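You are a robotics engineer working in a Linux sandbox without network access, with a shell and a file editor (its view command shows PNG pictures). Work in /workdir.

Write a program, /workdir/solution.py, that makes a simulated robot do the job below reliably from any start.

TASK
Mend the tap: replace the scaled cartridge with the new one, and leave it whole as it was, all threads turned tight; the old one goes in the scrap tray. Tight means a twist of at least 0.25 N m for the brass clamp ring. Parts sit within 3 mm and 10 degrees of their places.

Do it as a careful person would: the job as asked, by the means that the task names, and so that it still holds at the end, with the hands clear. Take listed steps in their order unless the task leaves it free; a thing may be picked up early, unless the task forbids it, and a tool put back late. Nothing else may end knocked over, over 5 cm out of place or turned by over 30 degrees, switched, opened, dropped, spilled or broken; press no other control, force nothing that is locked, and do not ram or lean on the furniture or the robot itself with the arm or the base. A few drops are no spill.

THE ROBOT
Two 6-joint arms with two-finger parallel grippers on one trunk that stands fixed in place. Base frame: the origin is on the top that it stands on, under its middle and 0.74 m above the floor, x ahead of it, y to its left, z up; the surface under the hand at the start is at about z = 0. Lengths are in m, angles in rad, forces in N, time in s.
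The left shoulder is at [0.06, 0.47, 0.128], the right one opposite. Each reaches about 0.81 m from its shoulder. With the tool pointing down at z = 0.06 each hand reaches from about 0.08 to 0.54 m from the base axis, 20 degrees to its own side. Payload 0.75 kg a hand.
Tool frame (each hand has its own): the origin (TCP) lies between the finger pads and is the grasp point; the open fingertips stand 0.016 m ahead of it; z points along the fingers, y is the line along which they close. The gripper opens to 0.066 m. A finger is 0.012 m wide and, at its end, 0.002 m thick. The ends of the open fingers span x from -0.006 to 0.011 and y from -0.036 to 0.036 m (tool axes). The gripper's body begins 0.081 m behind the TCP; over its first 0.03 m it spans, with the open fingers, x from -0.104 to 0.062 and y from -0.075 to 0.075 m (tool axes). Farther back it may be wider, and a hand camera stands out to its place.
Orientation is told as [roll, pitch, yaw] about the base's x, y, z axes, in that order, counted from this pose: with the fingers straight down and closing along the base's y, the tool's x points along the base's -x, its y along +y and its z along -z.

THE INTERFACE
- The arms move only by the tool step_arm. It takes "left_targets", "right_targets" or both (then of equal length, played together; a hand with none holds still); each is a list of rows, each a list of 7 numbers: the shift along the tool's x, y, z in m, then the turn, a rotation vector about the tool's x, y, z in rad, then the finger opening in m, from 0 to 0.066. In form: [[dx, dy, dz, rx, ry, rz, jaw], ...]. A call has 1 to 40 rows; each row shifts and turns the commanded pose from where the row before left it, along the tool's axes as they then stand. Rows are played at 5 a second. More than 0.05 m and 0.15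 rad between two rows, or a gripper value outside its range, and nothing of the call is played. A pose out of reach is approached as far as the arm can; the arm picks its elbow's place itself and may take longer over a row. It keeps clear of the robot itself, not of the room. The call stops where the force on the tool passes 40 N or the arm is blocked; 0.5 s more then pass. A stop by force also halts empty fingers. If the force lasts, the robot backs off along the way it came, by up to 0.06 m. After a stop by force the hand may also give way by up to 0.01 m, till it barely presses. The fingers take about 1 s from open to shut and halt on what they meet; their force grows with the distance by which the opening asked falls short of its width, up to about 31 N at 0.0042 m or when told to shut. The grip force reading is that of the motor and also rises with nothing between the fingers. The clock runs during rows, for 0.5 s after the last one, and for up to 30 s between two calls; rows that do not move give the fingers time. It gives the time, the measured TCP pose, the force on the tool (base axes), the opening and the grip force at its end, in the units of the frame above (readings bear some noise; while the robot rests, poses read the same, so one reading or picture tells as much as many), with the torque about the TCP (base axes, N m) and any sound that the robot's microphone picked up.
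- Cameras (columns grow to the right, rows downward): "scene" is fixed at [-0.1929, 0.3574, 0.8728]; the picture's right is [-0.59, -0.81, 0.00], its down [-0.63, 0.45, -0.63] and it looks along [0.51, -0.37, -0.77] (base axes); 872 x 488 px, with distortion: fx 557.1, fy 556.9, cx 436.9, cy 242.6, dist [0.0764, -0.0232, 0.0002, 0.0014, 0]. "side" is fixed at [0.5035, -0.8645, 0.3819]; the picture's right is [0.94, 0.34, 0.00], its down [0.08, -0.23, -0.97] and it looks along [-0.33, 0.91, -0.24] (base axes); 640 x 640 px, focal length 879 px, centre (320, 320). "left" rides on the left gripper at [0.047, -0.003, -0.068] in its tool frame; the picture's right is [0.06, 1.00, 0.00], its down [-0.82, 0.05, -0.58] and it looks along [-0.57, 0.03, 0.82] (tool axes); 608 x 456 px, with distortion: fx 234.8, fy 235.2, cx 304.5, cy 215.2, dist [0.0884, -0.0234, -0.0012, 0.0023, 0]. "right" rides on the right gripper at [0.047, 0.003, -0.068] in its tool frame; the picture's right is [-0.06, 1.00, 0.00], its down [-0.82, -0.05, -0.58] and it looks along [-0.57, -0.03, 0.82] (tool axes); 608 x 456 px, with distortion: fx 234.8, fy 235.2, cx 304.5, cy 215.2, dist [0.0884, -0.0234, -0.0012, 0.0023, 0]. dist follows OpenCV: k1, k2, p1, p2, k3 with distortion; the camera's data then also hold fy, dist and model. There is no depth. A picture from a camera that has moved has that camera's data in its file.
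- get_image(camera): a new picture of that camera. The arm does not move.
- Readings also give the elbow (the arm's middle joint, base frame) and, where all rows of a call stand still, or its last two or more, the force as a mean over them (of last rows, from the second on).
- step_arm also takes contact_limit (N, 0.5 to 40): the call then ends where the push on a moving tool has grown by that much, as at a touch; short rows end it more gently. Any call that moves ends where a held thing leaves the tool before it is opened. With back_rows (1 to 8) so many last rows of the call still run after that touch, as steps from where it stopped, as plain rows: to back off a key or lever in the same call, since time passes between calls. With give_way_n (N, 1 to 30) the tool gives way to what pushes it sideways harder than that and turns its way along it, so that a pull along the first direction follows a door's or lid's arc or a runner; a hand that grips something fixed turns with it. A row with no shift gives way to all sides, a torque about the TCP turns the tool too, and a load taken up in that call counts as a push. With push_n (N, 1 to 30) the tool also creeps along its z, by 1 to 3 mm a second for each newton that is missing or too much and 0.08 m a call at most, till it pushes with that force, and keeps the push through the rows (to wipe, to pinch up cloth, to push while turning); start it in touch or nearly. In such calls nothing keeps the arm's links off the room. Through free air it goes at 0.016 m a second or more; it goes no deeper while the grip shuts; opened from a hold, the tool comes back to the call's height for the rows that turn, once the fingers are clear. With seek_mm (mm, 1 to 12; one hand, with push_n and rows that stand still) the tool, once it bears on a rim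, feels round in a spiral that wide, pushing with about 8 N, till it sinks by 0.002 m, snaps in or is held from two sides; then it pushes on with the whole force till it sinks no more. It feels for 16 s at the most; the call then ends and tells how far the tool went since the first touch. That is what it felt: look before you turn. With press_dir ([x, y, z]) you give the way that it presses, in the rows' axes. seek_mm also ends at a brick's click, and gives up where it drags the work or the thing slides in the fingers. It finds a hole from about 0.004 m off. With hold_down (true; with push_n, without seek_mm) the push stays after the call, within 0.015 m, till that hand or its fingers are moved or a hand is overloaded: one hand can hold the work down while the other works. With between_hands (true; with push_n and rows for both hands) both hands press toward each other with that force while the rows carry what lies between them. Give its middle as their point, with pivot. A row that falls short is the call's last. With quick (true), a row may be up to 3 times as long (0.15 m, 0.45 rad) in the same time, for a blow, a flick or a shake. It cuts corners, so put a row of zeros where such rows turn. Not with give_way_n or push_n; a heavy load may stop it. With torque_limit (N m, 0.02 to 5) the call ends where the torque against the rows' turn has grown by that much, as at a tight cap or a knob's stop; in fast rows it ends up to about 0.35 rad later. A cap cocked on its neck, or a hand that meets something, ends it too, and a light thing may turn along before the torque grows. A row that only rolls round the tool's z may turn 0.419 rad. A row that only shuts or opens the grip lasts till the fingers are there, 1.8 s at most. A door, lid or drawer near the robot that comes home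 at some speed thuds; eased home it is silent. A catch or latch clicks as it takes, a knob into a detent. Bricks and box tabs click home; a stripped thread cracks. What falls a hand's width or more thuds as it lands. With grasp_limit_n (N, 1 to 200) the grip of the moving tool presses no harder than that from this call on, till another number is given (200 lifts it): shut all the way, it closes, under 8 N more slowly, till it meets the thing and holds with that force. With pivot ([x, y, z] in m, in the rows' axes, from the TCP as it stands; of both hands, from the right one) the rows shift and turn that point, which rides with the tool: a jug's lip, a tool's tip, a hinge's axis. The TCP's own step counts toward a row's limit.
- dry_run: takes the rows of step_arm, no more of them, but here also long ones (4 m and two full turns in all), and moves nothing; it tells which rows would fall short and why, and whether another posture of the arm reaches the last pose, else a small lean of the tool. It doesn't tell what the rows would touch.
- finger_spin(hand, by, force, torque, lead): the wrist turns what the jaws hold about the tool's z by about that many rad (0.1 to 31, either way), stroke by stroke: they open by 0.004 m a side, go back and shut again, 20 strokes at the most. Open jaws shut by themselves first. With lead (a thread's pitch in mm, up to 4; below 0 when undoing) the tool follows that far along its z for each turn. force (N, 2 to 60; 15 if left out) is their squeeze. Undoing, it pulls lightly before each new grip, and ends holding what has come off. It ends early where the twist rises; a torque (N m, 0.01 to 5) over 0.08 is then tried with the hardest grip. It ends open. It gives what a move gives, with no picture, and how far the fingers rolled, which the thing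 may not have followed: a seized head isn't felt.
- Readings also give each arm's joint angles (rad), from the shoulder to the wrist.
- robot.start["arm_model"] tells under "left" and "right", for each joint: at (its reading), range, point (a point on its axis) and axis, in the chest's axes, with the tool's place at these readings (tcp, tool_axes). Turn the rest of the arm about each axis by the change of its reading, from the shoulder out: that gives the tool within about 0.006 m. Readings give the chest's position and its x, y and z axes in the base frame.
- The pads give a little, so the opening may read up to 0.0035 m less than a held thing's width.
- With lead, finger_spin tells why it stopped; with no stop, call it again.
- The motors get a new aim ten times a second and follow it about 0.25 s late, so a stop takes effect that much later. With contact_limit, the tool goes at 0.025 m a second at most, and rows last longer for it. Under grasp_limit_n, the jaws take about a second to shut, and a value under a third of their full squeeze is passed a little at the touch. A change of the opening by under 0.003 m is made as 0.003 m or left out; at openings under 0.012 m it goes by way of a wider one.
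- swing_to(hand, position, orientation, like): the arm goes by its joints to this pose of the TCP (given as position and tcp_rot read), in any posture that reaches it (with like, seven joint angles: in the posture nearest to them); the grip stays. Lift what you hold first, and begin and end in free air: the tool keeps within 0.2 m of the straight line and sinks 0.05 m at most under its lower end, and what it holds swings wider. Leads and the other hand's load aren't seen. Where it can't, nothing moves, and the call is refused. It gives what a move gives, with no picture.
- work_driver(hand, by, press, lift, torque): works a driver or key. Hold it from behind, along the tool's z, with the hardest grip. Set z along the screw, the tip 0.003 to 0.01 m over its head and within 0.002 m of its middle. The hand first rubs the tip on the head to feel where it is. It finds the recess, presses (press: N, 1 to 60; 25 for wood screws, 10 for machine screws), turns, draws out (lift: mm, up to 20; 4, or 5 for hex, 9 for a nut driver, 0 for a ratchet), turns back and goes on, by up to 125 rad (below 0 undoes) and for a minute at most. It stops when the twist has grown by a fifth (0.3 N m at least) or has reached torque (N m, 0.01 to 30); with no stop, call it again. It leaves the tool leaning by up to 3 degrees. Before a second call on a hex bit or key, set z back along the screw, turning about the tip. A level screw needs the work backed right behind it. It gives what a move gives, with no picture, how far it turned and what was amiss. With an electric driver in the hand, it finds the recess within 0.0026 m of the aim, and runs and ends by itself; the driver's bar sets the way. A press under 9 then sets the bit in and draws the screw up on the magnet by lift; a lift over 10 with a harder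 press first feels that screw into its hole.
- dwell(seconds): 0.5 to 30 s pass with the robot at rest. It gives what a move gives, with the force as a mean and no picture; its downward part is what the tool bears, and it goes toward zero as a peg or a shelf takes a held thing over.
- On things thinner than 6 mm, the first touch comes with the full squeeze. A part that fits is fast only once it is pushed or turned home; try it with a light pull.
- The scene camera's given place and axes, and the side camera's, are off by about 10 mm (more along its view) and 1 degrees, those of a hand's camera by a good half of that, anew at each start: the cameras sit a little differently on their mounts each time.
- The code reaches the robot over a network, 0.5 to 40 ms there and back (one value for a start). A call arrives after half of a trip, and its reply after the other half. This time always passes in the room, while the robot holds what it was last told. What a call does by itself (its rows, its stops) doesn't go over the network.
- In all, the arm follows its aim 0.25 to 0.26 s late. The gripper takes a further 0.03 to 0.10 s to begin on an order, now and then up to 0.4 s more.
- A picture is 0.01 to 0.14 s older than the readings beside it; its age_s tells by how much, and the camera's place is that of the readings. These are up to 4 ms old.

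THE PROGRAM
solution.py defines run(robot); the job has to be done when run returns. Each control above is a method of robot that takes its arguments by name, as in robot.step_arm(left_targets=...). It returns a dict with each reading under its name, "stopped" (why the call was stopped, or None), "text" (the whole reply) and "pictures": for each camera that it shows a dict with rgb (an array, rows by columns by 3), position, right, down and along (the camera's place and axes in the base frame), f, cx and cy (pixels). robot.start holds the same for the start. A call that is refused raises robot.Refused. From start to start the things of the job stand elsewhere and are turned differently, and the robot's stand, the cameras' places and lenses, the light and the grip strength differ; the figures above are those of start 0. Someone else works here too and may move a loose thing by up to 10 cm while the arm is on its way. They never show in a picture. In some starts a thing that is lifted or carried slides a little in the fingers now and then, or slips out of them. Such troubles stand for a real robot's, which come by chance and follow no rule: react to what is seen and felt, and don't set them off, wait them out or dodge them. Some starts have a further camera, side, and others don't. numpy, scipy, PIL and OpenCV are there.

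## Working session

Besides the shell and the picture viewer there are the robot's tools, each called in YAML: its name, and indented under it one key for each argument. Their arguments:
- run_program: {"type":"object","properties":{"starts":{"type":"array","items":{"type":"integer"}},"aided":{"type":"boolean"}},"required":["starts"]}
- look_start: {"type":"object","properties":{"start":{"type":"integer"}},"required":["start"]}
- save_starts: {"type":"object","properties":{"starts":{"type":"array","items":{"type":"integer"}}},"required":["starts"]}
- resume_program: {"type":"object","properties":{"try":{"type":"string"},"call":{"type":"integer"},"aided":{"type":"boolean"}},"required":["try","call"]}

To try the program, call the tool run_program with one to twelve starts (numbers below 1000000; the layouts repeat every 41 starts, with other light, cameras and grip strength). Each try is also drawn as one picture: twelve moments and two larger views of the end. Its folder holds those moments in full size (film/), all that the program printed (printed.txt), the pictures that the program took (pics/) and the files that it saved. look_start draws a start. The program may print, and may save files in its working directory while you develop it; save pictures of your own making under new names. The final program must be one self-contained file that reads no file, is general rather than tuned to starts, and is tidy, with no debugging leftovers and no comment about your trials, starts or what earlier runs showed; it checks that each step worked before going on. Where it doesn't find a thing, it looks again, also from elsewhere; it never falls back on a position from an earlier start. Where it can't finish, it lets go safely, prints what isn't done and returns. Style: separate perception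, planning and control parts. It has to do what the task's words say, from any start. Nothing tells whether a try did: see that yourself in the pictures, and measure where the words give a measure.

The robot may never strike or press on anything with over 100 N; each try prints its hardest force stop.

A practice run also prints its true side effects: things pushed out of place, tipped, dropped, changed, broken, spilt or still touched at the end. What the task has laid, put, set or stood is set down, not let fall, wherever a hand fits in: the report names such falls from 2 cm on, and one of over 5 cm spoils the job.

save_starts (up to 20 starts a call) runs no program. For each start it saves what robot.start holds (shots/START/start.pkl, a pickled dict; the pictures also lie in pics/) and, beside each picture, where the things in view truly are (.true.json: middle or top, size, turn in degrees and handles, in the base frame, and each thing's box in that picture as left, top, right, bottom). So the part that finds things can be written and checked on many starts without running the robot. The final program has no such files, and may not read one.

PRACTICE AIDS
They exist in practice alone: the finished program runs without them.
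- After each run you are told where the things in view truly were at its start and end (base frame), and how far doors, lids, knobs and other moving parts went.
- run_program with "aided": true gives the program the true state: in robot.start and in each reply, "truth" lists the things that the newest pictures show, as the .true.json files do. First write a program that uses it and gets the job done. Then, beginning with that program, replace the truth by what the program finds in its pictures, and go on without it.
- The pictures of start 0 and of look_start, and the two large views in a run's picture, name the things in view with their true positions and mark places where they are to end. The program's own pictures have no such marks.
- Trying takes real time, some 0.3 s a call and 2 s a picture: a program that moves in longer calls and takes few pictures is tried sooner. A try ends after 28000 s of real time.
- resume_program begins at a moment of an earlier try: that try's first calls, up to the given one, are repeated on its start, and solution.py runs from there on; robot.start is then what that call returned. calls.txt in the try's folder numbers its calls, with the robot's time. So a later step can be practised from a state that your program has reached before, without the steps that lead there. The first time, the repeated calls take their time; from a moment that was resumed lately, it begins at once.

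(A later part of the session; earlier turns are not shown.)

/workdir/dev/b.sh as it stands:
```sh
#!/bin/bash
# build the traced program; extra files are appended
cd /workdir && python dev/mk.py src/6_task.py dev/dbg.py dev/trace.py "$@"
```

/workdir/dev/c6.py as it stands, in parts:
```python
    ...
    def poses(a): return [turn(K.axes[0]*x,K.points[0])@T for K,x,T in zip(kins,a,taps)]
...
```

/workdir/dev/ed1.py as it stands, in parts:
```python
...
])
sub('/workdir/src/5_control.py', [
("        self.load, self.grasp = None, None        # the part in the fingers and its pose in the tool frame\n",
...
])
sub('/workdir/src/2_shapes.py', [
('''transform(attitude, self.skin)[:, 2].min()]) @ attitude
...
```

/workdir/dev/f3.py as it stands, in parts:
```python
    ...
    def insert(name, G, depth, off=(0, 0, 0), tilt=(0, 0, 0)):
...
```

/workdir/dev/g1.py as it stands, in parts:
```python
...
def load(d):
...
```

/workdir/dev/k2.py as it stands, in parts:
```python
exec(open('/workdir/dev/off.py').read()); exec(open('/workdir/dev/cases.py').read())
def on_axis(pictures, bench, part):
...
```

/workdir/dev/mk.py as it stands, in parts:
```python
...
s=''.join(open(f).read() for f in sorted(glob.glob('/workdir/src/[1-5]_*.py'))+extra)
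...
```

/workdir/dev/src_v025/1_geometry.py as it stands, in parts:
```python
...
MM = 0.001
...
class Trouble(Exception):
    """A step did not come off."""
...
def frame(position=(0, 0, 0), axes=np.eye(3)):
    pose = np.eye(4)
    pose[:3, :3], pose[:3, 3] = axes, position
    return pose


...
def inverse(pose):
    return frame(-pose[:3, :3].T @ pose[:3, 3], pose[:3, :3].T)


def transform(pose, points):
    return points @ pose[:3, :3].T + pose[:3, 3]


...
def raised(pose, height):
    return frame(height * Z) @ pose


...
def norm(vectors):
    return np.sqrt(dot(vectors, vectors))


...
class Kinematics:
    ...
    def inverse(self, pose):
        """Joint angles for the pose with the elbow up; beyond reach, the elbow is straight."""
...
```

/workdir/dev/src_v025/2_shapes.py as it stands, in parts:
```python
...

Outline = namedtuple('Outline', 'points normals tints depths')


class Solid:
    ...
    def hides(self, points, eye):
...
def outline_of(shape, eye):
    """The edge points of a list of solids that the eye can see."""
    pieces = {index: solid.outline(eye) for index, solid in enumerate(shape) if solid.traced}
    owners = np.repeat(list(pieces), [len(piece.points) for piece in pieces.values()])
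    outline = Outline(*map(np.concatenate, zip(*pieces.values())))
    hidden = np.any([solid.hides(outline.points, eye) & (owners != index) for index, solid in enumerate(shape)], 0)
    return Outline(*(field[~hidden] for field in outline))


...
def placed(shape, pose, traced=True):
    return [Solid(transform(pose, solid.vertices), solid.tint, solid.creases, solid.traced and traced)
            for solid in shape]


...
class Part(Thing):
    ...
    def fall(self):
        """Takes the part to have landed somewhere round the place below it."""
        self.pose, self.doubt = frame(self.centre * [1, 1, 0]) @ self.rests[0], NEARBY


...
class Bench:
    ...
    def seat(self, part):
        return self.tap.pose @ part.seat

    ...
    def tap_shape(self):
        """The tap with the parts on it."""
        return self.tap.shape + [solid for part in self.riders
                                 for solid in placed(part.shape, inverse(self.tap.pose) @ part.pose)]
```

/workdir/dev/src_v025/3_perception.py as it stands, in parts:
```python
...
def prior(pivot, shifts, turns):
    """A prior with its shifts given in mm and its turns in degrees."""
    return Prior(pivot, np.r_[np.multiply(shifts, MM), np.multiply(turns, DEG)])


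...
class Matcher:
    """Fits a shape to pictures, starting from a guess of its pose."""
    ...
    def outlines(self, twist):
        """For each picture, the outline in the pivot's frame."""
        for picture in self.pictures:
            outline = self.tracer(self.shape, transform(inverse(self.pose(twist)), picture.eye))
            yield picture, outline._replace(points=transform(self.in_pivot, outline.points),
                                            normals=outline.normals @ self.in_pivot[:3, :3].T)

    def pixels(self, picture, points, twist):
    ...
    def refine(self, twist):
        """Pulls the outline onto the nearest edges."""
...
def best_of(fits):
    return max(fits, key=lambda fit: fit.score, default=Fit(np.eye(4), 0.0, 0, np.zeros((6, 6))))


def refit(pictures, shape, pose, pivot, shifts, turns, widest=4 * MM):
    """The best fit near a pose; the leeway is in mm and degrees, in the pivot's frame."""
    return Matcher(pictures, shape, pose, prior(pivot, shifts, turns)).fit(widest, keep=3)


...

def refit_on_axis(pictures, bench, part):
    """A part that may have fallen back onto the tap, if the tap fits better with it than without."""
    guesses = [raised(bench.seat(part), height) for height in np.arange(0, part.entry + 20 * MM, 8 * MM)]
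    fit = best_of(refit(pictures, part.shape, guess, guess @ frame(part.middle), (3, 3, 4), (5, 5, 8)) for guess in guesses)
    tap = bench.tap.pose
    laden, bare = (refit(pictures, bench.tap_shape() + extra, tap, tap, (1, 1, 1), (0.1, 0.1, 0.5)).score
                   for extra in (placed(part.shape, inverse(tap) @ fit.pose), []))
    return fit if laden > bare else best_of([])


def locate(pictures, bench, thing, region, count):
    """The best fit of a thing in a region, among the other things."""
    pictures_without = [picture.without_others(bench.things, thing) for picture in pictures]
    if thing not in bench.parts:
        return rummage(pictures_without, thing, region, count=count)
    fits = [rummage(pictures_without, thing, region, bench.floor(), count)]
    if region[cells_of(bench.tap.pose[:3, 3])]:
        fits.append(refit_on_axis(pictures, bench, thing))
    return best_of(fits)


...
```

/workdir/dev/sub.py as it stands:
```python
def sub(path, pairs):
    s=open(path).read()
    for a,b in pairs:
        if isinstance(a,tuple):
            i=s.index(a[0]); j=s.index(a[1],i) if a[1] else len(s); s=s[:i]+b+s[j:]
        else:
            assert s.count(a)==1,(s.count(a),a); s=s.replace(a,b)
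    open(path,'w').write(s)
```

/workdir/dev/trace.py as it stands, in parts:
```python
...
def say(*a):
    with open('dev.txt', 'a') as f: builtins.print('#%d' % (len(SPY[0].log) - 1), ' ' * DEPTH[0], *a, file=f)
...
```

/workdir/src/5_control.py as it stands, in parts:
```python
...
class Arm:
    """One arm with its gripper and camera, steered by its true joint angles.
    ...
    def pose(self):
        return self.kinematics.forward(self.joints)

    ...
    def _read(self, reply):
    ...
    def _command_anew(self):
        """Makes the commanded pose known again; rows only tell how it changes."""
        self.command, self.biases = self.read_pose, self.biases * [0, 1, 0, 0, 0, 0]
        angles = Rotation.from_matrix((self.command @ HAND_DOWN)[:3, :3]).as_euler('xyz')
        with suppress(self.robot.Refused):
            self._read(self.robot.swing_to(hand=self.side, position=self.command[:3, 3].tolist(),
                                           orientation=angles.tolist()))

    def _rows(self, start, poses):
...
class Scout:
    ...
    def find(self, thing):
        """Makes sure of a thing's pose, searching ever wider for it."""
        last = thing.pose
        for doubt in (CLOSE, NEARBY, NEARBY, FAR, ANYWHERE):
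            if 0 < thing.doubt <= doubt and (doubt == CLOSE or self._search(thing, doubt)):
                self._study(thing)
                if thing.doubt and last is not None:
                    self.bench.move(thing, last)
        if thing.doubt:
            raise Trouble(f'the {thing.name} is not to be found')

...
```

```bash
cd /workdir; cat > /tmp/e.py <<'EOF'
import sys; sys.path.insert(0,'/workdir/dev')
from sub import sub
sub('/workdir/src/3_perception.py', [
(('def refit_on_axis(', 'def locate('), '''def refit_on_axis(pictures, bench, part):
    """A part that may have fallen back onto the tap, if it fits better than the edges that it would hide."""
    guesses = [raised(bench.seat(part), height) for height in np.arange(0, part.entry + 20 * MM, 8 * MM)]
    fits = [refit(pictures, part.shape, guess, guess @ frame(part.middle), (3, 3, 4), (5, 5, 8)) for guess in guesses]
    fit, tap = best_of(fit for fit in fits if fit.pose[2, 3] > part.seat[2, 3] - 4 * MM), bench.tap.pose
    cover = placed(part.shape, inverse(tap) @ fit.pose)

    def covered(shape, eye):
        outline = outline_of(shape, eye)
        return outline.only(np.any([solid.hides(outline.points, eye) for solid in cover], 0))

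    hidden = Matcher(pictures, bench.tap_shape(), tap, prior(tap, (1.5, 1.5, 1), (0.1, 0.1, 0.5)), covered).refine(np.zeros(6))
    return fit if fit.score > hidden.score else best_of([])


'''),
])
sub('/workdir/src/2_shapes.py', [
('''Outline = namedtuple('Outline', 'points normals tints depths')

''','''
class Outline(namedtuple('Outline', 'points normals tints depths')):
    """Points on edges, each with the way out of its solid and that solid's tint and depth."""

    def only(self, chosen):
        return Outline(*(field[chosen] for field in self))

'''),
("    return Outline(*(field[~hidden] for field in outline))\n", "    return outline.only(~hidden)\n"),
])
sub('/workdir/src/5_control.py', [
('''        last = thing.pose
        for doubt''','''        last = thing.pose
        if thing.doubt and thing in self.bench.riders:
            self.bench.riders.remove(thing)
        for doubt'''),
])
EOF
python /tmp/e.py; grep -n "shows(self" -A2 src/3_perception.py; grep -n "def sample" -A6 src/3_perception.py
cat > dev/inj.py <<'EOF'

# ---- practice drops: open the fingers on the way ----
INJ = dict(at=None, gone=0, count={}, p=0.6, rng=None, most=2)
_hold, _play0 = Arm.hold, Arm._play
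def hold(s, part):
    _hold(s, part)
    if INJ['rng'] is None: INJ['rng'] = np.random.default_rng(int(SPY[0].start['pictures']['left']['rgb'].astype(np.int64).sum()))
    r = INJ['rng']; key = (part.name, G.get('step'))
    INJ['gone'] = 0; INJ['at'] = 0.015 + 0.4 * r.random()**1.5 if r.random() < INJ['p'] and INJ['count'].get(key, 0) < INJ['most'] else None; INJ['key'] = key
def play(s, poses, **o):
    if s.load and INJ['at'] is not None and not o and not any(a.load for a in G['team'].arms if a is not s):
        prev = s.command
        for k, p in enumerate(poses[:36]):
            INJ['gone'] += norm((p - prev)[:3, 3]); prev = p
            if INJ['gone'] > INJ['at'] and k + 2 < len(poses):
                INJ['at'] = None; INJ['count'][INJ['key']] = INJ['count'].get(INJ['key'], 0) + 1
                rows = s._rows(s.command, poses[:k + 3])[:40]
                for row in rows[-3:]: row[6] = min(0.066, s.opening + 0.008)
                say('PRACTICE DROP', s.load.name)
                s._read(s.robot.step_arm(**{s.side + '_targets': rows}))
                s._command_anew(); part, s.load = s.load, None; part.fall(); s.jaw = 0
                raise Trouble(f'the {part.name} slipped out of the fingers')
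    return _play0(s, poses, **o)
Arm.hold, Arm._play = hold, play
_persist = persist
def persist(step, *a):
    G['step'] = G.get('step', 0) + 1
    return _persist(step, *a)
EOF
dev/b.sh dev/inj.py
```

```text
61:    def shows(self, pixels):
62-        return sample(self.free, pixels) > 0
63-
16:def sample(image, pixels):
17-    """The image's values at an array of pixels that has two or three dimensions."""
18-    grid = np.float32(pixels).reshape(len(pixels), -1, 2)
19-    values = cv2.remap(image, grid, None, cv2.INTER_LINEAR, borderMode=cv2.BORDER_REPLICATE)
20-    return values.reshape(pixels.shape[:-1] + image.shape[2:])
21-
22-
2081 lines
```

```bash
cd /workdir; cat > /tmp/e.py <<'EOF'
import sys; sys.path.insert(0,'/workdir/dev')
from sub import sub
sub('/workdir/src/3_perception.py', [
('''            yield picture, outline._replace(points=transform(self.in_pivot, outline.points),
                                            normals=outline.normals @ self.in_pivot[:3, :3].T)
''','''            if len(outline.points):
                yield picture, outline._replace(points=transform(self.in_pivot, outline.points),
                                                normals=outline.normals @ self.in_pivot[:3, :3].T)
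'''),
])
EOF
python /tmp/e.py; dev/b.sh dev/inj.py
```

```text
2082 lines
```

run_program:
  starts: [1,2,4,5,7,9]
  aided: true

```text
start 1: the program ran to its end; ended at 1297 s after 659 calls; force stops 0; side effects: tp ring on the floor; tp ring was dropped, not set down; tp new was dropped, not set down; tp worn was dropped, not set down; picture: runs/026_start1/film.png
truly, at the start (base frame, m): spare basin tap middle [0.255, 0.03, 0.055], turned -47.0 degrees; new cartridge middle [0.302, 0.287, 0.042], turned 96.0 degrees; chrome dome middle [0.269, 0.043, 0.117], turned -47.0 degrees; chrome lever middle [0.24, 0.016, 0.15], turned -47.0 degrees; scrap top [0.287, -0.262, 0.004], turned -112.0 degrees; cartridge board middle [0.251, 0.252, 0.004], turned -116.0 degrees; scrap tray middle [0.287, -0.262, 0.018], turned -112.0 degrees; tap leaflet middle [0.528, 0.009, 0.133], turned -88.0 degrees
truly, at the end (base frame, m): 
truly, parts that move: iron heat dial turns from 0 (shut) to 270 (open) degrees: 0 at the start, 0 to 0 on the way, 0 at the end
#100 Trouble: the lever slipped out of the fingers.
#150 Trouble: the dome slipped out of the fingers.
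#217 Trouble: the clamp ring slipped out of the fingers.
#254 Trouble: the clamp ring slipped out of the fingers.
#321 Trouble: the scaled cartridge slipped out of the fingers.
#391 Trouble: the new cartridge slipped out of the fingers.
#424 Trouble: the new cartridge slipped out of the fingers.
#482 Trouble: the clamp ring cannot be gripped where it is.
#524 Trouble: the clamp ring is not where it was.
#556 Trouble: the clamp ring is not where it was.
#584 Trouble: the clamp ring cannot be gripped where it is.
#623 Trouble: the clamp ring cannot be gripped where it is.
#645 Trouble: the clamp ring is not where it was.
#656 Trouble: the clamp ring cannot be gripped where it is.
#659 Not done: screw the clamp ring tight; fit the dome; fit the lever.

start 2: the program ran to its end; ended at 520 s after 263 calls; force stops 0; side effects: tp dome on the floor; picture: runs/026_start2/film.png
truly, at the start (base frame, m): spare basin tap middle [0.191, 0.034, 0.055], turned -76.0 degrees; new cartridge middle [0.3, 0.222, 0.042], turned -152.0 degrees; chrome dome middle [0.21, 0.039, 0.117], turned -76.0 degrees; chrome lever middle [0.172, 0.029, 0.15], turned -76.0 degrees; scrap top [0.303, -0.281, 0.004], turned -118.0 degrees; cartridge board middle [0.296, 0.266, 0.004], turned -111.0 degrees; scrap tray middle [0.303, -0.281, 0.018], turned -118.0 degrees; tap leaflet middle [0.553, 0.013, 0.133], turned -83.0 degrees
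truly, at the end (base frame, m): spare basin tap middle [0.191, 0.035, 0.055], turned -75.0 degrees; new cartridge middle [0.3, 0.222, 0.042], turned -152.0 degrees; brass clamp ring middle [0.211, 0.04, 0.113], turned -75.0 degrees; chrome dome middle [-0.201, 0.365, -0.721], turned 121.0 degrees; chrome lever middle [0.117, 0.188, 0.009], turned -60.0 degrees; scaled cartridge middle [0.211, 0.038, 0.118], turned -75.0 degrees; scrap top [0.303, -0.281, 0.004], turned -118.0 degrees; scrap tray middle [0.303, -0.281, 0.018], turned -118.0 degrees; cartridge board middle [0.296, 0.266, 0.004], turned -111.0 degrees; blue shorts middle [0.539, -0.399, 0.033], its own corners (two of the hem, then the upper outer ends) [[0.493, -0.389, 0.001], [0.502, -0.519, 0.001], [0.607, -0.517, 0.006], [0.632, -0.369, 0.002]], the middle of its top edge [0.559, -0.475, 0.001], 18% lying open
truly, parts that move: iron heat dial turns from 0 (shut) to 270 (open) degrees: 0 at the start, 0 to 0 on the way, 0 at the end
#130 Trouble: the dome slipped out of the fingers.
#175 Trouble: the dome slipped out of the fingers.
#239 Trouble: the dome is not to be found.
^^^^^^^^^
  File "solution.py", line 849, in likely_places
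    inner, outer = (cv2.GaussianBlur(total, (0, 0), size) / (cv2.GaussianBlur(views, (0, 0), size) + 0.2)
    ^^^^^^^^^^^^
  File "solution.py", line 849, in <genexpr>
    inner, outer = (cv2.GaussianBlur(total, (0, 0), size) / (cv2.GaussianBlur(views, (0, 0), size) + 0.2)
                    ~~~~~~~~~~~~~~~~^^^^^^^^^^^^^^^^^^^^^
cv2.error: OpenCV(4.12.0) :-1: error: (-5:Bad argument) in function 'GaussianBlur'
> Overload resolution failed:
>  - src is not a numpy array, neither a scalar
>  - Expected Ptr<cv::UMat> for argument 'src'

start 4: the program ran to its end; ended at 1143 s after 533 calls; force stops 1, the hardest at 40 N; side effects: none; picture: runs/026_start4/film.png
truly, at the start (base frame, m): spare basin tap middle [0.24, 0.024, 0.055], turned -59.0 degrees; new cartridge middle [0.209, 0.283, 0.034], turned 9.0 degrees; chrome dome middle [0.258, 0.034, 0.117], turned -59.0 degrees; chrome lever middle [0.224, 0.014, 0.15], turned -59.0 degrees; scrap top [0.291, -0.23, 0.004], turned -70.0 degrees; tap leaflet middle [0.528, 0.161, 0.133], turned -75.0 degrees; scrap tray middle [0.291, -0.23, 0.018], turned -70.0 degrees; cartridge board middle [0.278, 0.39, 0.004], turned -82.0 degrees; blue shorts middle [0.539, -0.299, 0.033], its own corners (two of the hem, then the upper outer ends) [[0.493, -0.289, 0.001], [0.502, -0.419, 0.001], [0.607, -0.417, 0.006], [0.632, -0.269, 0.002]], the middle of its top edge [0.559, -0.375, 0.001], 18% lying open
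truly, at the end (base frame, m): spare basin tap middle [0.213, 0.035, 0.055], turned -47.0 degrees; new cartridge middle [0.209, 0.283, 0.034], turned 9.0 degrees; brass clamp ring middle [0.228, 0.049, 0.117], turned 151.0 degrees; chrome dome middle [0.1, 0.216, 0.019], turned -59.0 degrees; chrome lever middle [0.167, 0.161, 0.009], turned -23.0 degrees; scaled cartridge middle [0.229, 0.048, 0.118], turned -47.0 degrees; scrap top [0.291, -0.23, 0.004], turned -70.0 degrees; cartridge board middle [0.278, 0.39, 0.004], turned -82.0 degrees; scrap tray middle [0.291, -0.23, 0.018], turned -70.0 degrees; blue shorts middle [0.539, -0.299, 0.033], its own corners (two of the hem, then the upper outer ends) [[0.493, -0.289, 0.001], [0.502, -0.419, 0.001], [0.607, -0.417, 0.006], [0.632, -0.269, 0.002]], the middle of its top edge [0.559, -0.375, 0.001], 18% lying open; tap leaflet middle [0.528, 0.161, 0.133], turned -75.0 degrees
truly, parts that move: iron heat dial turns from 0 (shut) to 270 (open) degrees: 0 at the start, 0 to 0 on the way, 0 at the end
#100 Trouble: the lever slipped out of the fingers.
#147 Trouble: the dome slipped out of the fingers.
#238 Trouble: the clamp ring slipped out of the fingers.
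#284 Trouble: the fingers missed the clamp ring.
#321 Trouble: the left arm was stopped on its way.
#371 Trouble: the clamp ring is not to be found.
#424 Trouble: the clamp ring is not to be found.
#479 Trouble: the clamp ring is not to be found.
#532 Trouble: the clamp ring is not to be found.
#533 Not done: take off the clamp ring; put the scaled cartridge in the scrap tray; fit the new cartridge; screw the clamp ring tight; fit the dome; fit the lever.

start 5: the program ran to its end; ended at 1781 s after 709 calls; force stops 0; side effects: none; picture: runs/026_start5/film.png
truly, at the start (base frame, m): spare basin tap middle [0.18, 0.009, 0.055], turned -91.0 degrees; new cartridge middle [0.148, 0.183, 0.018], turned -58.0 degrees; chrome dome middle [0.2, 0.008, 0.117], turned -91.0 degrees; chrome lever middle [0.16, 0.009, 0.15], turned -91.0 degrees; scrap top [0.241, -0.192, 0.004], turned -108.0 degrees; scrap tray middle [0.241, -0.192, 0.018], turned -108.0 degrees; cartridge board middle [0.272, 0.263, 0.004], turned -103.0 degrees; tap leaflet middle [0.527, 0.063, 0.133], turned -101.0 degrees; blue shorts middle [0.539, -0.349, 0.033], its own corners (two of the hem, then the upper outer ends) [[0.493, -0.339, 0.001], [0.502, -0.469, 0.001], [0.607, -0.467, 0.006], [0.632, -0.319, 0.002]], the middle of its top edge [0.559, -0.425, 0.001], 18% lying open
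truly, at the end (base frame, m): spare basin tap middle [0.18, 0.009, 0.055], turned -91.0 degrees; new cartridge middle [0.197, 0.209, 0.025], turned -164.0 degrees; chrome dome middle [0.2, 0.009, 0.117], turned -91.0 degrees; chrome lever middle [0.178, 0.247, 0.012], turned -29.0 degrees; scaled cartridge middle [0.2, 0.007, 0.118], turned -91.0 degrees; scrap top [0.241, -0.192, 0.004], turned -108.0 degrees; cartridge board middle [0.273, 0.263, 0.004], turned -103.0 degrees; scrap tray middle [0.241, -0.192, 0.018], turned -108.0 degrees; blue shorts middle [0.539, -0.349, 0.033], its own corners (two of the hem, then the upper outer ends) [[0.493, -0.339, 0.001], [0.502, -0.469, 0.001], [0.607, -0.467, 0.006], [0.632, -0.319, 0.002]], the middle of its top edge [0.559, -0.425, 0.001], 18% lying open; iron heat dial middle [0.145, 0.834, 0.218], turned to 0.0 degrees (shut 0.0, open 270.0)
truly, parts that move: iron heat dial turns from 0 (shut) to 270 (open) degrees: 0 at the start, 0 to 0 on the way, 0 at the end
#93 Trouble: the lever slipped out of the fingers.
#201 Trouble: the lever is not to be found.
#304 Trouble: the lever is not to be found.
#407 Trouble: the lever is not to be found.
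#511 Trouble: the lever is not to be found.
#616 Trouble: the lever is not to be found.
#707 Trouble: the lever is not to be found.
#709 Not done: take off the lever; take off the dome; take off the clamp ring; put the scaled cartridge in the scrap tray; fit the new cartridge; screw the clamp ring tight; fit the dome; fit the lever.

start 7: the program ran to its end; ended at 1328 s after 609 calls; force stops 0; side effects: none; picture: runs/026_start7/film.png
truly, at the start (base frame, m): spare basin tap middle [0.2, 0.03, 0.055], turned -154.0 degrees; new cartridge middle [0.186, 0.257, 0.034], turned 25.0 degrees; chrome dome middle [0.209, 0.012, 0.117], turned -154.0 degrees; chrome lever middle [0.191, 0.048, 0.15], turned -154.0 degrees; scrap top [0.255, -0.211, 0.004], turned -63.0 degrees; scrap tray middle [0.255, -0.211, 0.018], turned -63.0 degrees; tap leaflet middle [0.54, 0.1, 0.133], turned -93.0 degrees; cartridge board middle [0.257, 0.389, 0.004], turned -65.0 degrees; blue shorts middle [0.539, -0.299, 0.033], its own corners (two of the hem, then the upper outer ends) [[0.493, -0.289, 0.001], [0.502, -0.419, 0.001], [0.607, -0.417, 0.006], [0.632, -0.269, 0.002]], the middle of its top edge [0.559, -0.375, 0.001], 18% lying open
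truly, at the end (base frame, m): spare basin tap middle [0.2, 0.03, 0.055], turned -153.0 degrees; new cartridge middle [0.186, 0.257, 0.034], turned 25.0 degrees; brass clamp ring middle [0.212, 0.02, 0.136], turned -25.0 degrees; chrome dome middle [0.227, 0.18, 0.019], turned -120.0 degrees; chrome lever middle [0.12, 0.148, 0.009], turned -29.0 degrees; scaled cartridge middle [0.207, 0.012, 0.118], turned -153.0 degrees; scrap top [0.255, -0.211, 0.004], turned -63.0 degrees; cartridge board middle [0.257, 0.389, 0.004], turned -65.0 degrees; scrap tray middle [0.255, -0.211, 0.018], turned -63.0 degrees; blue shorts middle [0.539, -0.299, 0.033], its own corners (two of the hem, then the upper outer ends) [[0.493, -0.289, 0.001], [0.502, -0.419, 0.001], [0.607, -0.417, 0.006], [0.632, -0.269, 0.002]], the middle of its top edge [0.559, -0.375, 0.001], 18% lying open
truly, parts that move: iron heat dial turns from 0 (shut) to 270 (open) degrees: 0 at the start, 0 to 0 on the way, 0 at the end
#190 Trouble: the clamp ring slipped out of the fingers.
#239 Trouble: the clamp ring slipped out of the fingers.
#316 Trouble: the clamp ring is not to be found.
#390 Trouble: the clamp ring is not to be found.
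#467 Trouble: the clamp ring is not to be found.
#525 Trouble: the clamp ring is not to be found.
#606 Trouble: the clamp ring is not to be found.
#609 Not done: take off the clamp ring; put the scaled cartridge in the scrap tray; fit the new cartridge; screw the clamp ring tight; fit the dome; fit the lever.

start 9: the program ran to its end; ended at 320 s after 147 calls; force stops 0; side effects: none; picture: runs/026_start9/film.png
truly, at the start (base frame, m): spare basin tap middle [0.237, 0.085, 0.055], turned -62.0 degrees; new cartridge middle [0.376, 0.266, 0.034], turned -84.0 degrees; chrome dome middle [0.254, 0.095, 0.117], turned -62.0 degrees; chrome lever middle [0.219, 0.076, 0.15], turned -62.0 degrees; scrap top [0.262, -0.243, 0.004], turned -81.0 degrees; cartridge board middle [0.281, 0.382, 0.004], turned -84.0 degrees; scrap tray middle [0.262, -0.243, 0.018], turned -81.0 degrees; tap leaflet middle [0.559, 0.105, 0.133], turned -83.0 degrees; blue shorts middle [0.539, -0.299, 0.033], its own corners (two of the hem, then the upper outer ends) [[0.493, -0.289, 0.001], [0.502, -0.419, 0.001], [0.607, -0.417, 0.006], [0.632, -0.269, 0.002]], the middle of its top edge [0.559, -0.375, 0.001], 18% lying open
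truly, at the end (base frame, m): spare basin tap middle [0.237, 0.085, 0.055], turned -61.0 degrees; new cartridge middle [0.376, 0.266, 0.034], turned -84.0 degrees; brass clamp ring middle [0.254, 0.095, 0.113], turned -61.0 degrees; chrome dome middle [0.254, 0.095, 0.117], turned -61.0 degrees; chrome lever middle [0.114, -0.021, 0.012], turned -74.0 degrees; scaled cartridge middle [0.255, 0.093, 0.118], turned -61.0 degrees; scrap top [0.262, -0.243, 0.004], turned -81.0 degrees; scrap tray middle [0.262, -0.243, 0.018], turned -81.0 degrees; tap leaflet middle [0.559, 0.105, 0.133], turned -83.0 degrees; cartridge board middle [0.281, 0.382, 0.004], turned -84.0 degrees; blue shorts middle [0.539, -0.299, 0.033], its own corners (two of the hem, then the upper outer ends) [[0.493, -0.289, 0.001], [0.502, -0.419, 0.001], [0.607, -0.417, 0.006], [0.632, -0.269, 0.002]], the middle of its top edge [0.559, -0.375, 0.001], 18% lying open
#96 Trouble: the lever slipped out of the fingers.
^^^^^^^^^
  File "solution.py", line 849, in likely_places
    inner, outer = (cv2.GaussianBlur(total, (0, 0), size) / (cv2.GaussianBlur(views, (0, 0), size) + 0.2)
    ^^^^^^^^^^^^
  File "solution.py", line 849, in <genexpr>
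    inner, outer = (cv2.GaussianBlur(total, (0, 0), size) / (cv2.GaussianBlur(views, (0, 0), size) + 0.2)
                    ~~~~~~~~~~~~~~~~^^^^^^^^^^^^^^^^^^^^^
cv2.error: OpenCV(4.12.0) :-1: error: (-5:Bad argument) in function 'GaussianBlur'
> Overload resolution failed:
>  - src is not a numpy array, neither a scalar
>  - Expected Ptr<cv::UMat> for argument 'src'
```

```bash
cd /workdir; cat > dev/rec.sh <<'EOF'
#!/bin/bash
# recovery-related lines of a run: rec.sh RUN [from] [to]
awk -v a=${2:-0} -v b=${3:-99999} '{n=substr($1,2)+0} n>=a && n<=b' /workdir/runs/$1/dev.txt | grep -v "press F\|roll \|rummage\|refit_tap\|refit_thing\|refit_held\|HEARD\|put_aside\|set_down\|PRACTICE" | sed 's/  */ /g; s/ [0-9.]*s$//' | cut -c1-190
EOF
chmod +x dev/rec.sh; dev/rec.sh 026_start1 90 560
```

```text
#100 FALL lever from [0.161 0.155 0.031] in tap [[-152.5 -0.8 -118.8] mm, lean [ 2.3 -9.8], yaw 16.5]
#100 PRINT Trouble: the lever slipped out of the fingers.
#103 take_off lever t=204
#103 _search lever 0.14 t=204
#111 refit_on_axis lever 0.00 moved [-161.3 -155.3 -3.6] yaw 0.0 tilt 10.5 lean 0.0 yaw 0.0 | true@111 [0.132, 0.13, 0.012] d=[-132 -170 0] yaw -19.0 tilt 0
#111 locate lever 0.65 moved [-19.2 15.2 -3.4] yaw -18.4 tilt 6.9 lean 3.6 yaw -18.4 | true@111 [0.132, 0.13, 0.012] d=[-2 3 -2] yaw -19.0 tilt 0
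#111 _study lever t=217
#123 locate lever 0.49 moved [ 1.6 0.8 -0.2] yaw 0.8 tilt 4.2 lean 4.0 yaw -17.7 | true@123 [0.132, 0.13, 0.012] d=[ 0 4 -2] yaw -19.0 tilt 0
#123 study lever 0.50 moved [ 1.6 0.8 -0.2] yaw 0.8 tilt 4.0 lean 3.9 yaw -17.7 | true@123 [0.132, 0.13, 0.012] d=[ 0 4 -2] yaw -19.0 tilt 0
#123 take_off dome t=249
#123 park dome t=249
#138 pinch dome 0.0545 force 32.8
#150 FALL dome from [0.109 0.206 0.195] in tap [[-224.5 -6.2 79.1] mm, lean [-0.4 0.4], yaw -13.0]
#150 PRINT Trouble: the dome slipped out of the fingers.
#153 take_off dome t=291
#153 _search dome 0.14 t=291
#161 locate dome 0.49 moved [-55.2 73.7 -0.6] yaw 111.4 tilt 174.7 lean 174.7 yaw 111.4 | true@149 [0.058, 0.279, 0.02] d=[-4 1 -1] yaw 132.0 tilt 174
#161 _study dome t=306
#169 locate dome 0.66 moved [ 0.7 -0. -1.9] yaw 86.8 tilt 7.0 lean 178.2 yaw 155.9 | true@149 [0.058, 0.279, 0.02] d=[-3 1 -3] yaw 132.0 tilt 174
#169 study dome 0.64 moved [ 0.6 0. -1.9] yaw 89.6 tilt 6.7 lean 178.4 yaw 132.1 | true@149 [0.058, 0.279, 0.02] d=[-3 1 -3] yaw 132.0 tilt 174
#169 take_off clamp ring t=327
#169 _unscrew t=327
#181 pinch clamp ring 0.05 force 33.5
#187 pinch clamp ring 0.0492 force 32.6
#198 pinch clamp ring 0.0486 force 32.9
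#205 pinch clamp ring 0.0496 force 33.0
#208 pinch clamp ring 0.0496 force 32.4
#217 FALL clamp ring from [0.27 0.064 0.169] in tap [[-12.3 12.5 56. ] mm, lean [ 1.3 -0.3], yaw -7.0]
#217 PRINT Trouble: the clamp ring slipped out of the fingers.
#220 take_off clamp ring t=410
#220 _search clamp ring 0.14 t=410
#230 refit_on_axis clamp ring 0.58 moved [ -4.7 -15.8 112.6] yaw -56.0 tilt 11.2 lean 11.2 yaw -56.0 | true@149 [0.269, 0.043, 0.113] d=[-4 5 12] yaw -47.0 tilt 0
#230 locate clamp ring 0.58 moved [ -4.7 -15.8 112.6] yaw -56.0 tilt 11.2 lean 11.2 yaw -56.0 | true@149 [0.269, 0.043, 0.113] d=[-4 5 12] yaw -47.0 tilt 0
#230 _study clamp ring t=433
#239 refit_on_axis clamp ring 0.48 moved [ 0.3 -0.3 -0.2] yaw 17.9 tilt 2.6 lean 12.9 yaw -38.3 | true@149 [0.269, 0.043, 0.113] d=[-4 4 12] yaw -47.0 tilt 0
#239 locate clamp ring 0.48 moved [ 0.3 -0.3 -0.2] yaw 17.9 tilt 2.6 lean 12.9 yaw -38.3 | true@149 [0.269, 0.043, 0.113] d=[-4 4 12] yaw -47.0 tilt 0
#239 study clamp ring 0.53 moved [ 0.3 -0.3 -0.2] yaw 18.2 tilt 3.1 lean 13.5 yaw -38.1 | true@149 [0.269, 0.043, 0.113] d=[-4 4 12] yaw -47.0 tilt 0
#239 park clamp ring t=454
#251 pinch clamp ring 0.0486 force 32.6
#254 FALL clamp ring from [0.291 0.242 0.186] in tap [[-125. 150.9 73.6] mm, lean [-7.9 -1.6], yaw 35.6]
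#254 PRINT Trouble: the clamp ring slipped out of the fingers.
#257 take_off clamp ring t=478
#257 _search clamp ring 0.14 t=478
#265 locate clamp ring 0.11 moved [-21.7 -32.1 20.4] yaw 155.0 tilt 94.6 lean 94.6 yaw 155.0 | true@149 [0.269, 0.043, 0.113] d=[ 0 167 -81] yaw -47.0 tilt 0
#265 _search clamp ring 0.14 t=493
#273 locate clamp ring 0.11 moved [-23.3 -40.7 8.4] yaw -170.1 tilt 179.6 lean 179.6 yaw -170.1 | true@149 [0.269, 0.043, 0.113] d=[ -1 158 -92] yaw -47.0 tilt 0
#273 _search clamp ring 0.3 t=515
#280 refit_on_axis clamp ring 0.25 moved [ -20.3 -195.1 99.6] yaw -48.2 tilt 0.5 lean 0.5 yaw -48.2 | true@149 [0.269, 0.043, 0.113] d=[ 2 4 -1] yaw -47.0 tilt 0
#280 locate clamp ring 0.37 moved [152. -35.1 11.5] yaw -0.9 tilt 85.2 lean 85.2 yaw -0.9 | true@149 [0.269, 0.043, 0.113] d=[174 164 -89] yaw -47.0 tilt 0
#280 _study clamp ring t=533
#290 locate clamp ring 0.31 moved [ -4.5 -12. -6.9] yaw -13.8 tilt 86.1 lean 85.5 yaw -92.5 | true@149 [0.269, 0.043, 0.113] d=[170 152 -96] yaw -47.0 tilt 0
#290 study clamp ring 0.36 moved [ -4.7 -12.1 -10.7] yaw -15.0 tilt 86.2 lean 86.2 yaw -94.4 | true@149 [0.269, 0.043, 0.113] d=[ 169 152 -100] yaw -47.0 tilt 0
#290 scrap scaled cartridge t=555
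#290 _study scrap tray t=555
#300 plan scaled cartridge L none
#312 pinch scaled cartridge 0.0334 force 32.1
#321 FALL scaled cartridge from [ 0.291 -0.075 0.155] in tap [[100.1 -65.7 54.9] mm, lean [ 0. -1.4], yaw 21.3]
#321 PRINT Trouble: the scaled cartridge slipped out of the fingers.
#324 scrap scaled cartridge t=612
#324 _search scaled cartridge 0.14 t=612
#333 refit_on_axis scaled cartridge 0.00 moved [-291.2 74.8 0. ] yaw 0.0 tilt 0.0 lean 0.0 yaw 0.0 | true@149 [0.271, 0.042, 0.118] d=[-270 -42 -84] yaw -47.0 tilt 0
#333 locate scaled cartridge 0.48 moved [112.8 32.4 -1. ] yaw -172.6 tilt 89.9 lean 89.9 yaw -172.6 | true@149 [0.271, 0.042, 0.118] d=[ 129 -70 -100] yaw -47.0 tilt 0
#333 _study scaled cartridge t=627
#342 locate scaled cartridge 0.33 moved [-0.1 0.3 -1.8] yaw -3.3 tilt 1.9 lean 89.1 yaw -177.5 | true@149 [0.271, 0.042, 0.118] d=[ 130 -69 -102] yaw -47.0 tilt 0
#342 study scaled cartridge 0.38 moved [-0.1 0.4 -1.8] yaw -3.8 tilt 1.8 lean 89.3 yaw -178.0 | true@149 [0.271, 0.042, 0.118] d=[ 130 -69 -102] yaw -47.0 tilt 0
#342 plan scaled cartridge L none
#352 pinch scaled cartridge 0.037 force 33.3
#367 fit new cartridge t=682
#367 _slide_on new cartridge t=682
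#367 _study new cartridge t=682
#381 locate new cartridge 0.52 moved [ 1.3 -1.3 1.4] yaw -2.9 tilt 2.6 lean 0.6 yaw 92.3 | true@149 [0.302, 0.287, 0.042] d=[-2 3 0] yaw 96.0 tilt 0
#381 study new cartridge 0.54 moved [ 1.3 -1.3 1.4] yaw -3.7 tilt 2.0 lean 0.0 yaw 91.5 | true@149 [0.302, 0.287, 0.042] d=[-2 3 0] yaw 96.0 tilt 0
#381 plan new cartridge R none
#389 pinch new cartridge 0.0333 force 33.2
#391 FALL new cartridge from [0.302 0.291 0.106] in tap [[-152.3 197.4 2.3] mm, lean [-0.7 -0.1], yaw 137.5]
#391 PRINT Trouble: the new cartridge slipped out of the fingers.
#394 fit new cartridge t=727
#394 _slide_on new cartridge t=727
#394 _search new cartridge 0.14 t=727
#401 locate new cartridge 0.69 moved [-2.1 -2.5 5.9] yaw 96.0 tilt 0.9 lean 0.9 yaw 96.0 | true@149 [0.302, 0.287, 0.042] d=[-3 2 -2] yaw 96.0 tilt 0
#401 _study new cartridge t=744
#412 locate new cartridge 0.62 moved [0.2 0.9 1.4] yaw 88.0 tilt 1.0 lean 0.2 yaw -176.1 | true@149 [0.302, 0.287, 0.042] d=[-4 2 -1] yaw 96.0 tilt 0
#412 study new cartridge 0.67 moved [0.2 0.9 1.5] yaw 0.7 tilt 0.9 lean 0.0 yaw 96.6 | true@149 [0.302, 0.287, 0.042] d=[-2 3 -1] yaw 96.0 tilt 0
#412 plan new cartridge R none
#421 pinch new cartridge 0.0336 force 33.2
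#424 FALL new cartridge from [0.296 0.264 0.151] in tap [[-137.9 174.1 46.9] mm, lean [-0.3 0.3], yaw 128.1]
#424 PRINT Trouble: the new cartridge slipped out of the fingers.
#427 fit new cartridge t=786
#427 _slide_on new cartridge t=786
#427 _search new cartridge 0.14 t=786
#434 locate new cartridge 0.68 moved [ 2.5 24.7 8.6] yaw 96.3 tilt 1.5 lean 1.5 yaw 96.3 | true@149 [0.302, 0.287, 0.042] d=[-4 2 1] yaw 96.0 tilt 0
#434 _study new cartridge t=805
#442 locate new cartridge 0.66 moved [ 0.7 0.6 -1.2] yaw 0.9 tilt 1.8 lean 0.5 yaw 97.3 | true@149 [0.302, 0.287, 0.042] d=[-3 3 -1] yaw 96.0 tilt 0
#442 study new cartridge 0.66 moved [ 0.7 0.6 -1.5] yaw -0.1 tilt 1.5 lean 0.0 yaw 96.3 | true@149 [0.302, 0.287, 0.042] d=[-3 3 -1] yaw 96.0 tilt 0
#442 plan new cartridge R none
#450 pinch new cartridge 0.0336 force 32.7
#477 _leave_on_tap left t=864
#482 fit_ring t=868
#482 _slide_on clamp ring t=868
#482 plan clamp ring L none
#482 plan clamp ring R none
#482 park clamp ring t=868
#482 plan clamp ring L none
#482 plan clamp ring R none
#482 plan clamp ring L none
#482 plan clamp ring R none
#482 PRINT Trouble: the clamp ring cannot be gripped where it is.
#482 fit_ring t=868
#482 _search clamp ring 0.14 t=868
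#491 locate clamp ring 0.35 moved [12.2 12.8 11.4] yaw 5.4 tilt 91.5 lean 91.1 yaw -177.6 | true@149 [0.269, 0.043, 0.113] d=[181 164 -89] yaw -47.0 tilt 0
#491 _study clamp ring t=884
#502 locate clamp ring 0.24 moved [ 3.2 -7.9 -1.9] yaw -12.7 tilt 73.3 lean 93.2 yaw -113.8 | true@149 [0.269, 0.043, 0.113] d=[185 157 -91] yaw -47.0 tilt 0
#502 _search clamp ring 0.14 t=911
#510 locate clamp ring 0.31 moved [19.9 1.1 15.4] yaw 37.4 tilt 163.7 lean 98.1 yaw 108.6 | true@149 [0.269, 0.043, 0.113] d=[189 153 -85] yaw -47.0 tilt 0
#510 _study clamp ring t=932
#520 locate clamp ring 0.28 moved [-2.6 1.9 2.9] yaw -96.6 tilt 170.2 lean 89.2 yaw -78.8 | true@149 [0.269, 0.043, 0.113] d=[187 155 -82] yaw -47.0 tilt 0
#520 study clamp ring 0.28 moved [-1.2 -0.1 5.8] yaw -74.3 tilt 168.8 lean 88.5 yaw -82.1 | true@149 [0.269, 0.043, 0.113] d=[188 153 -79] yaw -47.0 tilt 0
#520 _slide_on clamp ring t=954
#520 plan clamp ring L none
#520 plan clamp ring R none
#520 park clamp ring t=954
#520 plan clamp ring R none
#524 PRINT Trouble: the clamp ring is not where it was.
#525 fit_ring t=971
#525 _study clamp ring t=971
#536 locate clamp ring 0.23 moved [-0.6 4.9 -6.8] yaw -1.7 tilt 25.4 lean 95.3 yaw -109.2 | true@149 [0.269, 0.043, 0.113] d=[187 158 -86] yaw -47.0 tilt 0
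#536 _search clamp ring 0.14 t=991
#543 locate clamp ring 0.28 moved [-5.2 2.6 -8.1] yaw 22.8 tilt 170.1 lean 93.4 yaw 107.6 | true@149 [0.269, 0.043, 0.113] d=[183 155 -87] yaw -47.0 tilt 0
#543 _study clamp ring t=1010
#553 locate clamp ring 0.25 moved [7.3 1.6 2.5] yaw 5.6 tilt 11.5 lean 92.5 yaw 101.1 | true@149 [0.269, 0.043, 0.113] d=[190 157 -85] yaw -47.0 tilt 0
#553 study clamp ring 0.26 moved [ 7.3 -1. 5.3] yaw 6.3 tilt 8.9 lean 93.7 yaw 104.4 | true@149 [0.269, 0.043, 0.113] d=[190 154 -82] yaw -47.0 tilt 0
#553 _slide_on clamp ring t=1033
#553 plan clamp ring L none
#553 plan clamp ring R none
#553 park clamp ring t=1033
#553 plan clamp ring L none
#553 plan clamp ring R none
#553 plan clamp ring R none
#556 PRINT Trouble: the clamp ring is not where it was.
#557 fit_ring t=1045
#557 _study clamp ring t=1045
```

```bash
cd /workdir; sed -i 's/rummage\\|/rummage\\|plan \\|pinch\\|/' dev/rec.sh; dev/rec.sh 026_start2 110 300 | cut -c1-170; echo; dev/rec.sh 026_start4 225 380| cut -c1-170
```

```text
#130 FALL dome from [0.164 0.095 0.181] in tap [[-71.3 -32.1 64.8] mm, lean [ 0.6 -0. ], yaw -3.6]
#130 PRINT Trouble: the dome slipped out of the fingers.
#133 take_off dome t=234
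#133 _search dome 0.14 t=234
#143 refit_on_axis dome 0.48 moved [ 48. -59. 98.5] yaw -82.7 tilt 0.9 lean 0.9 yaw -82.7 | true@143 [0.21, 0.04, 0.118] d=[ 2 -4 0] yaw -72.0 tilt 0
#143 locate dome 0.48 moved [ 48. -59. 98.5] yaw -82.7 tilt 0.9 lean 0.9 yaw -82.7 | true@143 [0.21, 0.04, 0.118] d=[ 2 -4 0] yaw -72.0 tilt 0
#143 _study dome t=250
#154 refit_on_axis dome 0.51 moved [ 0.2 0. -0.3] yaw 1.6 tilt 0.9 lean 1.8 yaw -81.1 | true@154 [0.21, 0.04, 0.118] d=[ 2 -4 -1] yaw -72.0 tilt 0
#154 locate dome 0.51 moved [ 0.2 0. -0.3] yaw 1.6 tilt 0.9 lean 1.8 yaw -81.1 | true@154 [0.21, 0.04, 0.118] d=[ 2 -4 -1] yaw -72.0 tilt 0
#154 study dome 0.51 moved [ 0.3 -0.1 -0.3] yaw -0.3 tilt 0.9 lean 0.0 yaw -83.0 | true@154 [0.21, 0.04, 0.118] d=[ 2 -4 -1] yaw -72.0 tilt 0
#154 park dome t=277
#175 FALL dome from [0.094 0.204 0.152] in tap [[-192.3 -72. 35.6] mm, lean [-0.8 0. ], yaw -14.7]
#175 PRINT Trouble: the dome slipped out of the fingers.
#178 take_off dome t=308
#178 _search dome 0.14 t=308
#186 locate dome 0.18 moved [ 71.6 -122.6 25.1] yaw 163.7 tilt 98.3 lean 98.3 yaw 163.7 | true@186 [-0.201, 0.365, -0.721] d=[ 366 -284 765] yaw 121.0 tilt 0
#186 _search dome 0.14 t=323
#193 locate dome 0.16 moved [ 70.7 -107.7 22.4] yaw 113.4 tilt 89.5 lean 89.5 yaw 113.4 | true@193 [-0.201, 0.365, -0.721] d=[ 366 -269 762] yaw 121.0 tilt 0
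#193 _search dome 0.3 t=341
#201 refit_on_axis dome 0.00 moved [ -93.8 -203.6 -0.1] yaw 0.0 tilt 0.0 lean 0.0 yaw 0.0 | true@201 [-0.201, 0.365, -0.721] d=[ 201 -365 740] yaw 121.0 tilt 0
#201 locate dome 0.19 moved [-184.6 204.8 8.7] yaw -58.3 tilt 89.2 lean 89.2 yaw -58.3 | true@201 [-0.201, 0.365, -0.721] d=[110 43 749] yaw 121.0 tilt 0
#201 _search dome 2 t=363
#230 refit_on_axis dome 0.00 moved [ -93.8 -203.6 -0.1] yaw 0.0 tilt 0.0 lean 0.0 yaw 0.0 | true@230 [-0.201, 0.365, -0.721] d=[ 201 -365 740] yaw 121.0 tilt 0
#230 locate dome 0.31 moved [ 351.7 -645.5 7.6] yaw 87.9 tilt 78.9 lean 78.9 yaw 87.9 | true@230 [-0.201, 0.365, -0.721] d=[ 647 -807 748] yaw 121.0 tilt 0
#230 _study dome t=433
#239 locate dome 0.19 moved [ 5.9 23.4 -3.1] yaw 2.2 tilt 11.8 lean 89.9 yaw 94.0 | true@239 [-0.201, 0.365, -0.721] d=[ 652 -784 745] yaw 121.0 tilt 0
#239 PRINT Trouble: the dome is not to be found.
#239 take_off dome t=455
#239 _search dome 0.14 t=455
#248 locate dome 0.15 moved [ 70.2 -116.8 12.6] yaw 172.6 tilt 177.7 lean 177.7 yaw 172.6 | true@248 [-0.201, 0.365, -0.721] d=[ 365 -278 753] yaw 121.0 tilt 0
#248 _search dome 0.14 t=480
#256 locate dome 0.14 moved [ 1. -172.6 13. ] yaw 7.0 tilt 90.3 lean 90.3 yaw 7.0 | true@256 [-0.201, 0.365, -0.721] d=[ 296 -334 753] yaw 121.0 tilt 0
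#256 _search dome 0.3 t=501
#263 refit_on_axis dome 0.00 moved [ -93.8 -203.6 -0.1] yaw 0.0 tilt 0.0 lean 0.0 yaw 0.0 | true@263 [-0.201, 0.365, -0.721] d=[ 201 -365 740] yaw 121.0 tilt 0
#263 locate dome 0.26 moved [ -73. -230.3 7.3] yaw 88.9 tilt 96.1 lean 96.1 yaw 88.9 | true@263 [-0.201, 0.365, -0.721] d=[ 222 -392 747] yaw 121.0 tilt 0
#263 _study dome t=519
#263 Traceback (most recent call last):

#238 FALL clamp ring from [0.258 0.035 0.178] in tap [[-0.8 -0.4 64.4] mm, lean [ 0.5 -0.1], yaw -0.0]
#238 PRINT Trouble: the clamp ring slipped out of the fingers.
#241 take_off clamp ring t=432
#241 _search clamp ring 0.14 t=432
#251 refit_on_axis clamp ring 0.67 moved [ -0.6 0.5 104.1] yaw -58.5 tilt 2.3 lean 2.3 yaw -58.5 | true@251 [0.258, 0.035, 0.117] d=[ 0 1 -1] yaw 157.0 tilt 0
#251 locate clamp ring 0.67 moved [ -0.6 0.5 104.1] yaw -58.5 tilt 2.3 lean 2.3 yaw -58.5 | true@251 [0.258, 0.035, 0.117] d=[ 0 1 -1] yaw 157.0 tilt 0
#251 _study clamp ring t=455
#259 refit_on_axis clamp ring 0.62 moved [0.1 0.3 0.3] yaw -5.9 tilt 1.8 lean 2.3 yaw -64.5 | true@259 [0.258, 0.035, 0.117] d=[ 0 1 -1] yaw 157.0 tilt 0
#259 locate clamp ring 0.62 moved [0.1 0.3 0.3] yaw -5.9 tilt 1.8 lean 2.3 yaw -64.5 | true@259 [0.258, 0.035, 0.117] d=[ 0 1 -1] yaw 157.0 tilt 0
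#259 study clamp ring 0.62 moved [0.1 0.3 0.4] yaw -6.9 tilt 2.3 lean 0.0 yaw -65.4 | true@259 [0.258, 0.035, 0.117] d=[0 1 0] yaw 157.0 tilt 0
#259 _unscrew t=474
#273 STOP step_arm stopped in row 6 (left hand): the held thing left the tool; the commanded pose is now the []
#284 PRINT Trouble: the fingers missed the clamp ring.
#287 take_off clamp ring t=514
#287 _search clamp ring 0.14 t=514
#297 refit_on_axis clamp ring 0.15 moved [ 2.8 0.3 23.3] yaw 9.1 tilt 0.9 lean 1.7 yaw -55.7 | true@297 [0.228, 0.049, 0.117] d=[ 33 -13 25] yaw 130.0 tilt 0
#297 locate clamp ring 0.26 moved [-57.3 34. -81.1] yaw -135.5 tilt 88.4 lean 88.2 yaw 160.6 | true@297 [0.228, 0.049, 0.117] d=[-27 21 -80] yaw 130.0 tilt 0
#297 _study clamp ring t=531
#307 locate clamp ring 0.00 moved [-201.3 -69.8 -25.3] yaw -160.6 tilt 88.2 lean 0.0 yaw 0.0 | true@307 [0.228, 0.049, 0.117] d=[-228 -49 -105] yaw 130.0 tilt 0
#307 _search clamp ring 0.14 t=557
#315 refit_on_axis clamp ring 0.15 moved [2.1 0.9 0.7] yaw 2.0 tilt 4.2 lean 4.9 yaw -62.7 | true@315 [0.228, 0.049, 0.117] d=[ 33 -12 2] yaw 130.0 tilt 0
#315 locate clamp ring 0.31 moved [-45.5 38.4 -79.4] yaw -169.7 tilt 88.4 lean 88.6 yaw 126.3 | true@315 [0.228, 0.049, 0.117] d=[-15 25 -78] yaw 130.0 tilt 0
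#315 _study clamp ring t=575
#320 STOP step_arm stopped in row 5 (left hand): the force on the tool passed its limit at 40 N (the readings []
#321 PRINT Trouble: the left arm was stopped on its way.
#321 take_off clamp ring t=593
#321 _search clamp ring 0.14 t=593
#328 refit_on_axis clamp ring 0.13 moved [ 42.1 -38.4 90.5] yaw 172.9 tilt 89.3 lean 3.9 yaw -64.5 | true@328 [0.228, 0.049, 0.117] d=[ 27 -13 13] yaw 151.0 tilt 0
#328 locate clamp ring 0.16 moved [127.8 -26.1 -16.2] yaw 0.4 tilt 2.8 lean 85.8 yaw 126.4 | true@328 [0.228, 0.049, 0.117] d=[113 -1 -94] yaw 151.0 tilt 0
#328 _search clamp ring 0.14 t=610
#334 refit_on_axis clamp ring 0.16 moved [ 42.6 -36.5 80.4] yaw -178.2 tilt 87.1 lean 2.2 yaw -53.5 | true@334 [0.228, 0.049, 0.117] d=[ 28 -11 3] yaw 151.0 tilt 0
#334 locate clamp ring 0.16 moved [ 42.6 -36.5 80.4] yaw -178.2 tilt 87.1 lean 2.2 yaw -53.5 | true@334 [0.228, 0.049, 0.117] d=[ 28 -11 3] yaw 151.0 tilt 0
#334 _search clamp ring 0.3 t=627
#341 refit_on_axis clamp ring 0.15 moved [ 44.7 -37.3 74.4] yaw -178.7 tilt 90.5 lean 1.9 yaw -52.4 | true@341 [0.228, 0.049, 0.117] d=[ 30 -12 -4] yaw 151.0 tilt 0
#341 locate clamp ring 0.15 moved [102.9 271.2 -20.5] yaw 142.6 tilt 89.5 lean 2.2 yaw -93.1 | true@341 [0.228, 0.049, 0.117] d=[ 88 296 -98] yaw 151.0 tilt 0
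#341 _search clamp ring 2 t=645
#371 refit_on_axis clamp ring 0.16 moved [ 43.5 -36.8 98.2] yaw 176.6 tilt 86.9 lean 3.1 yaw -59.5 | true@370 [0.228, 0.049, 0.117] d=[ 29 -12 20] yaw 151.0 tilt 0
#371 locate clamp ring 0.16 moved [ 43.5 -36.8 98.2] yaw 176.6 tilt 86.9 lean 3.1 yaw -59.5 | true@370 [0.228, 0.049, 0.117] d=[ 29 -12 20] yaw 151.0 tilt 0
#371 PRINT Trouble: the clamp ring is not to be found.
#371 take_off clamp ring t=717
#371 _search clamp ring 0.14 t=717
```

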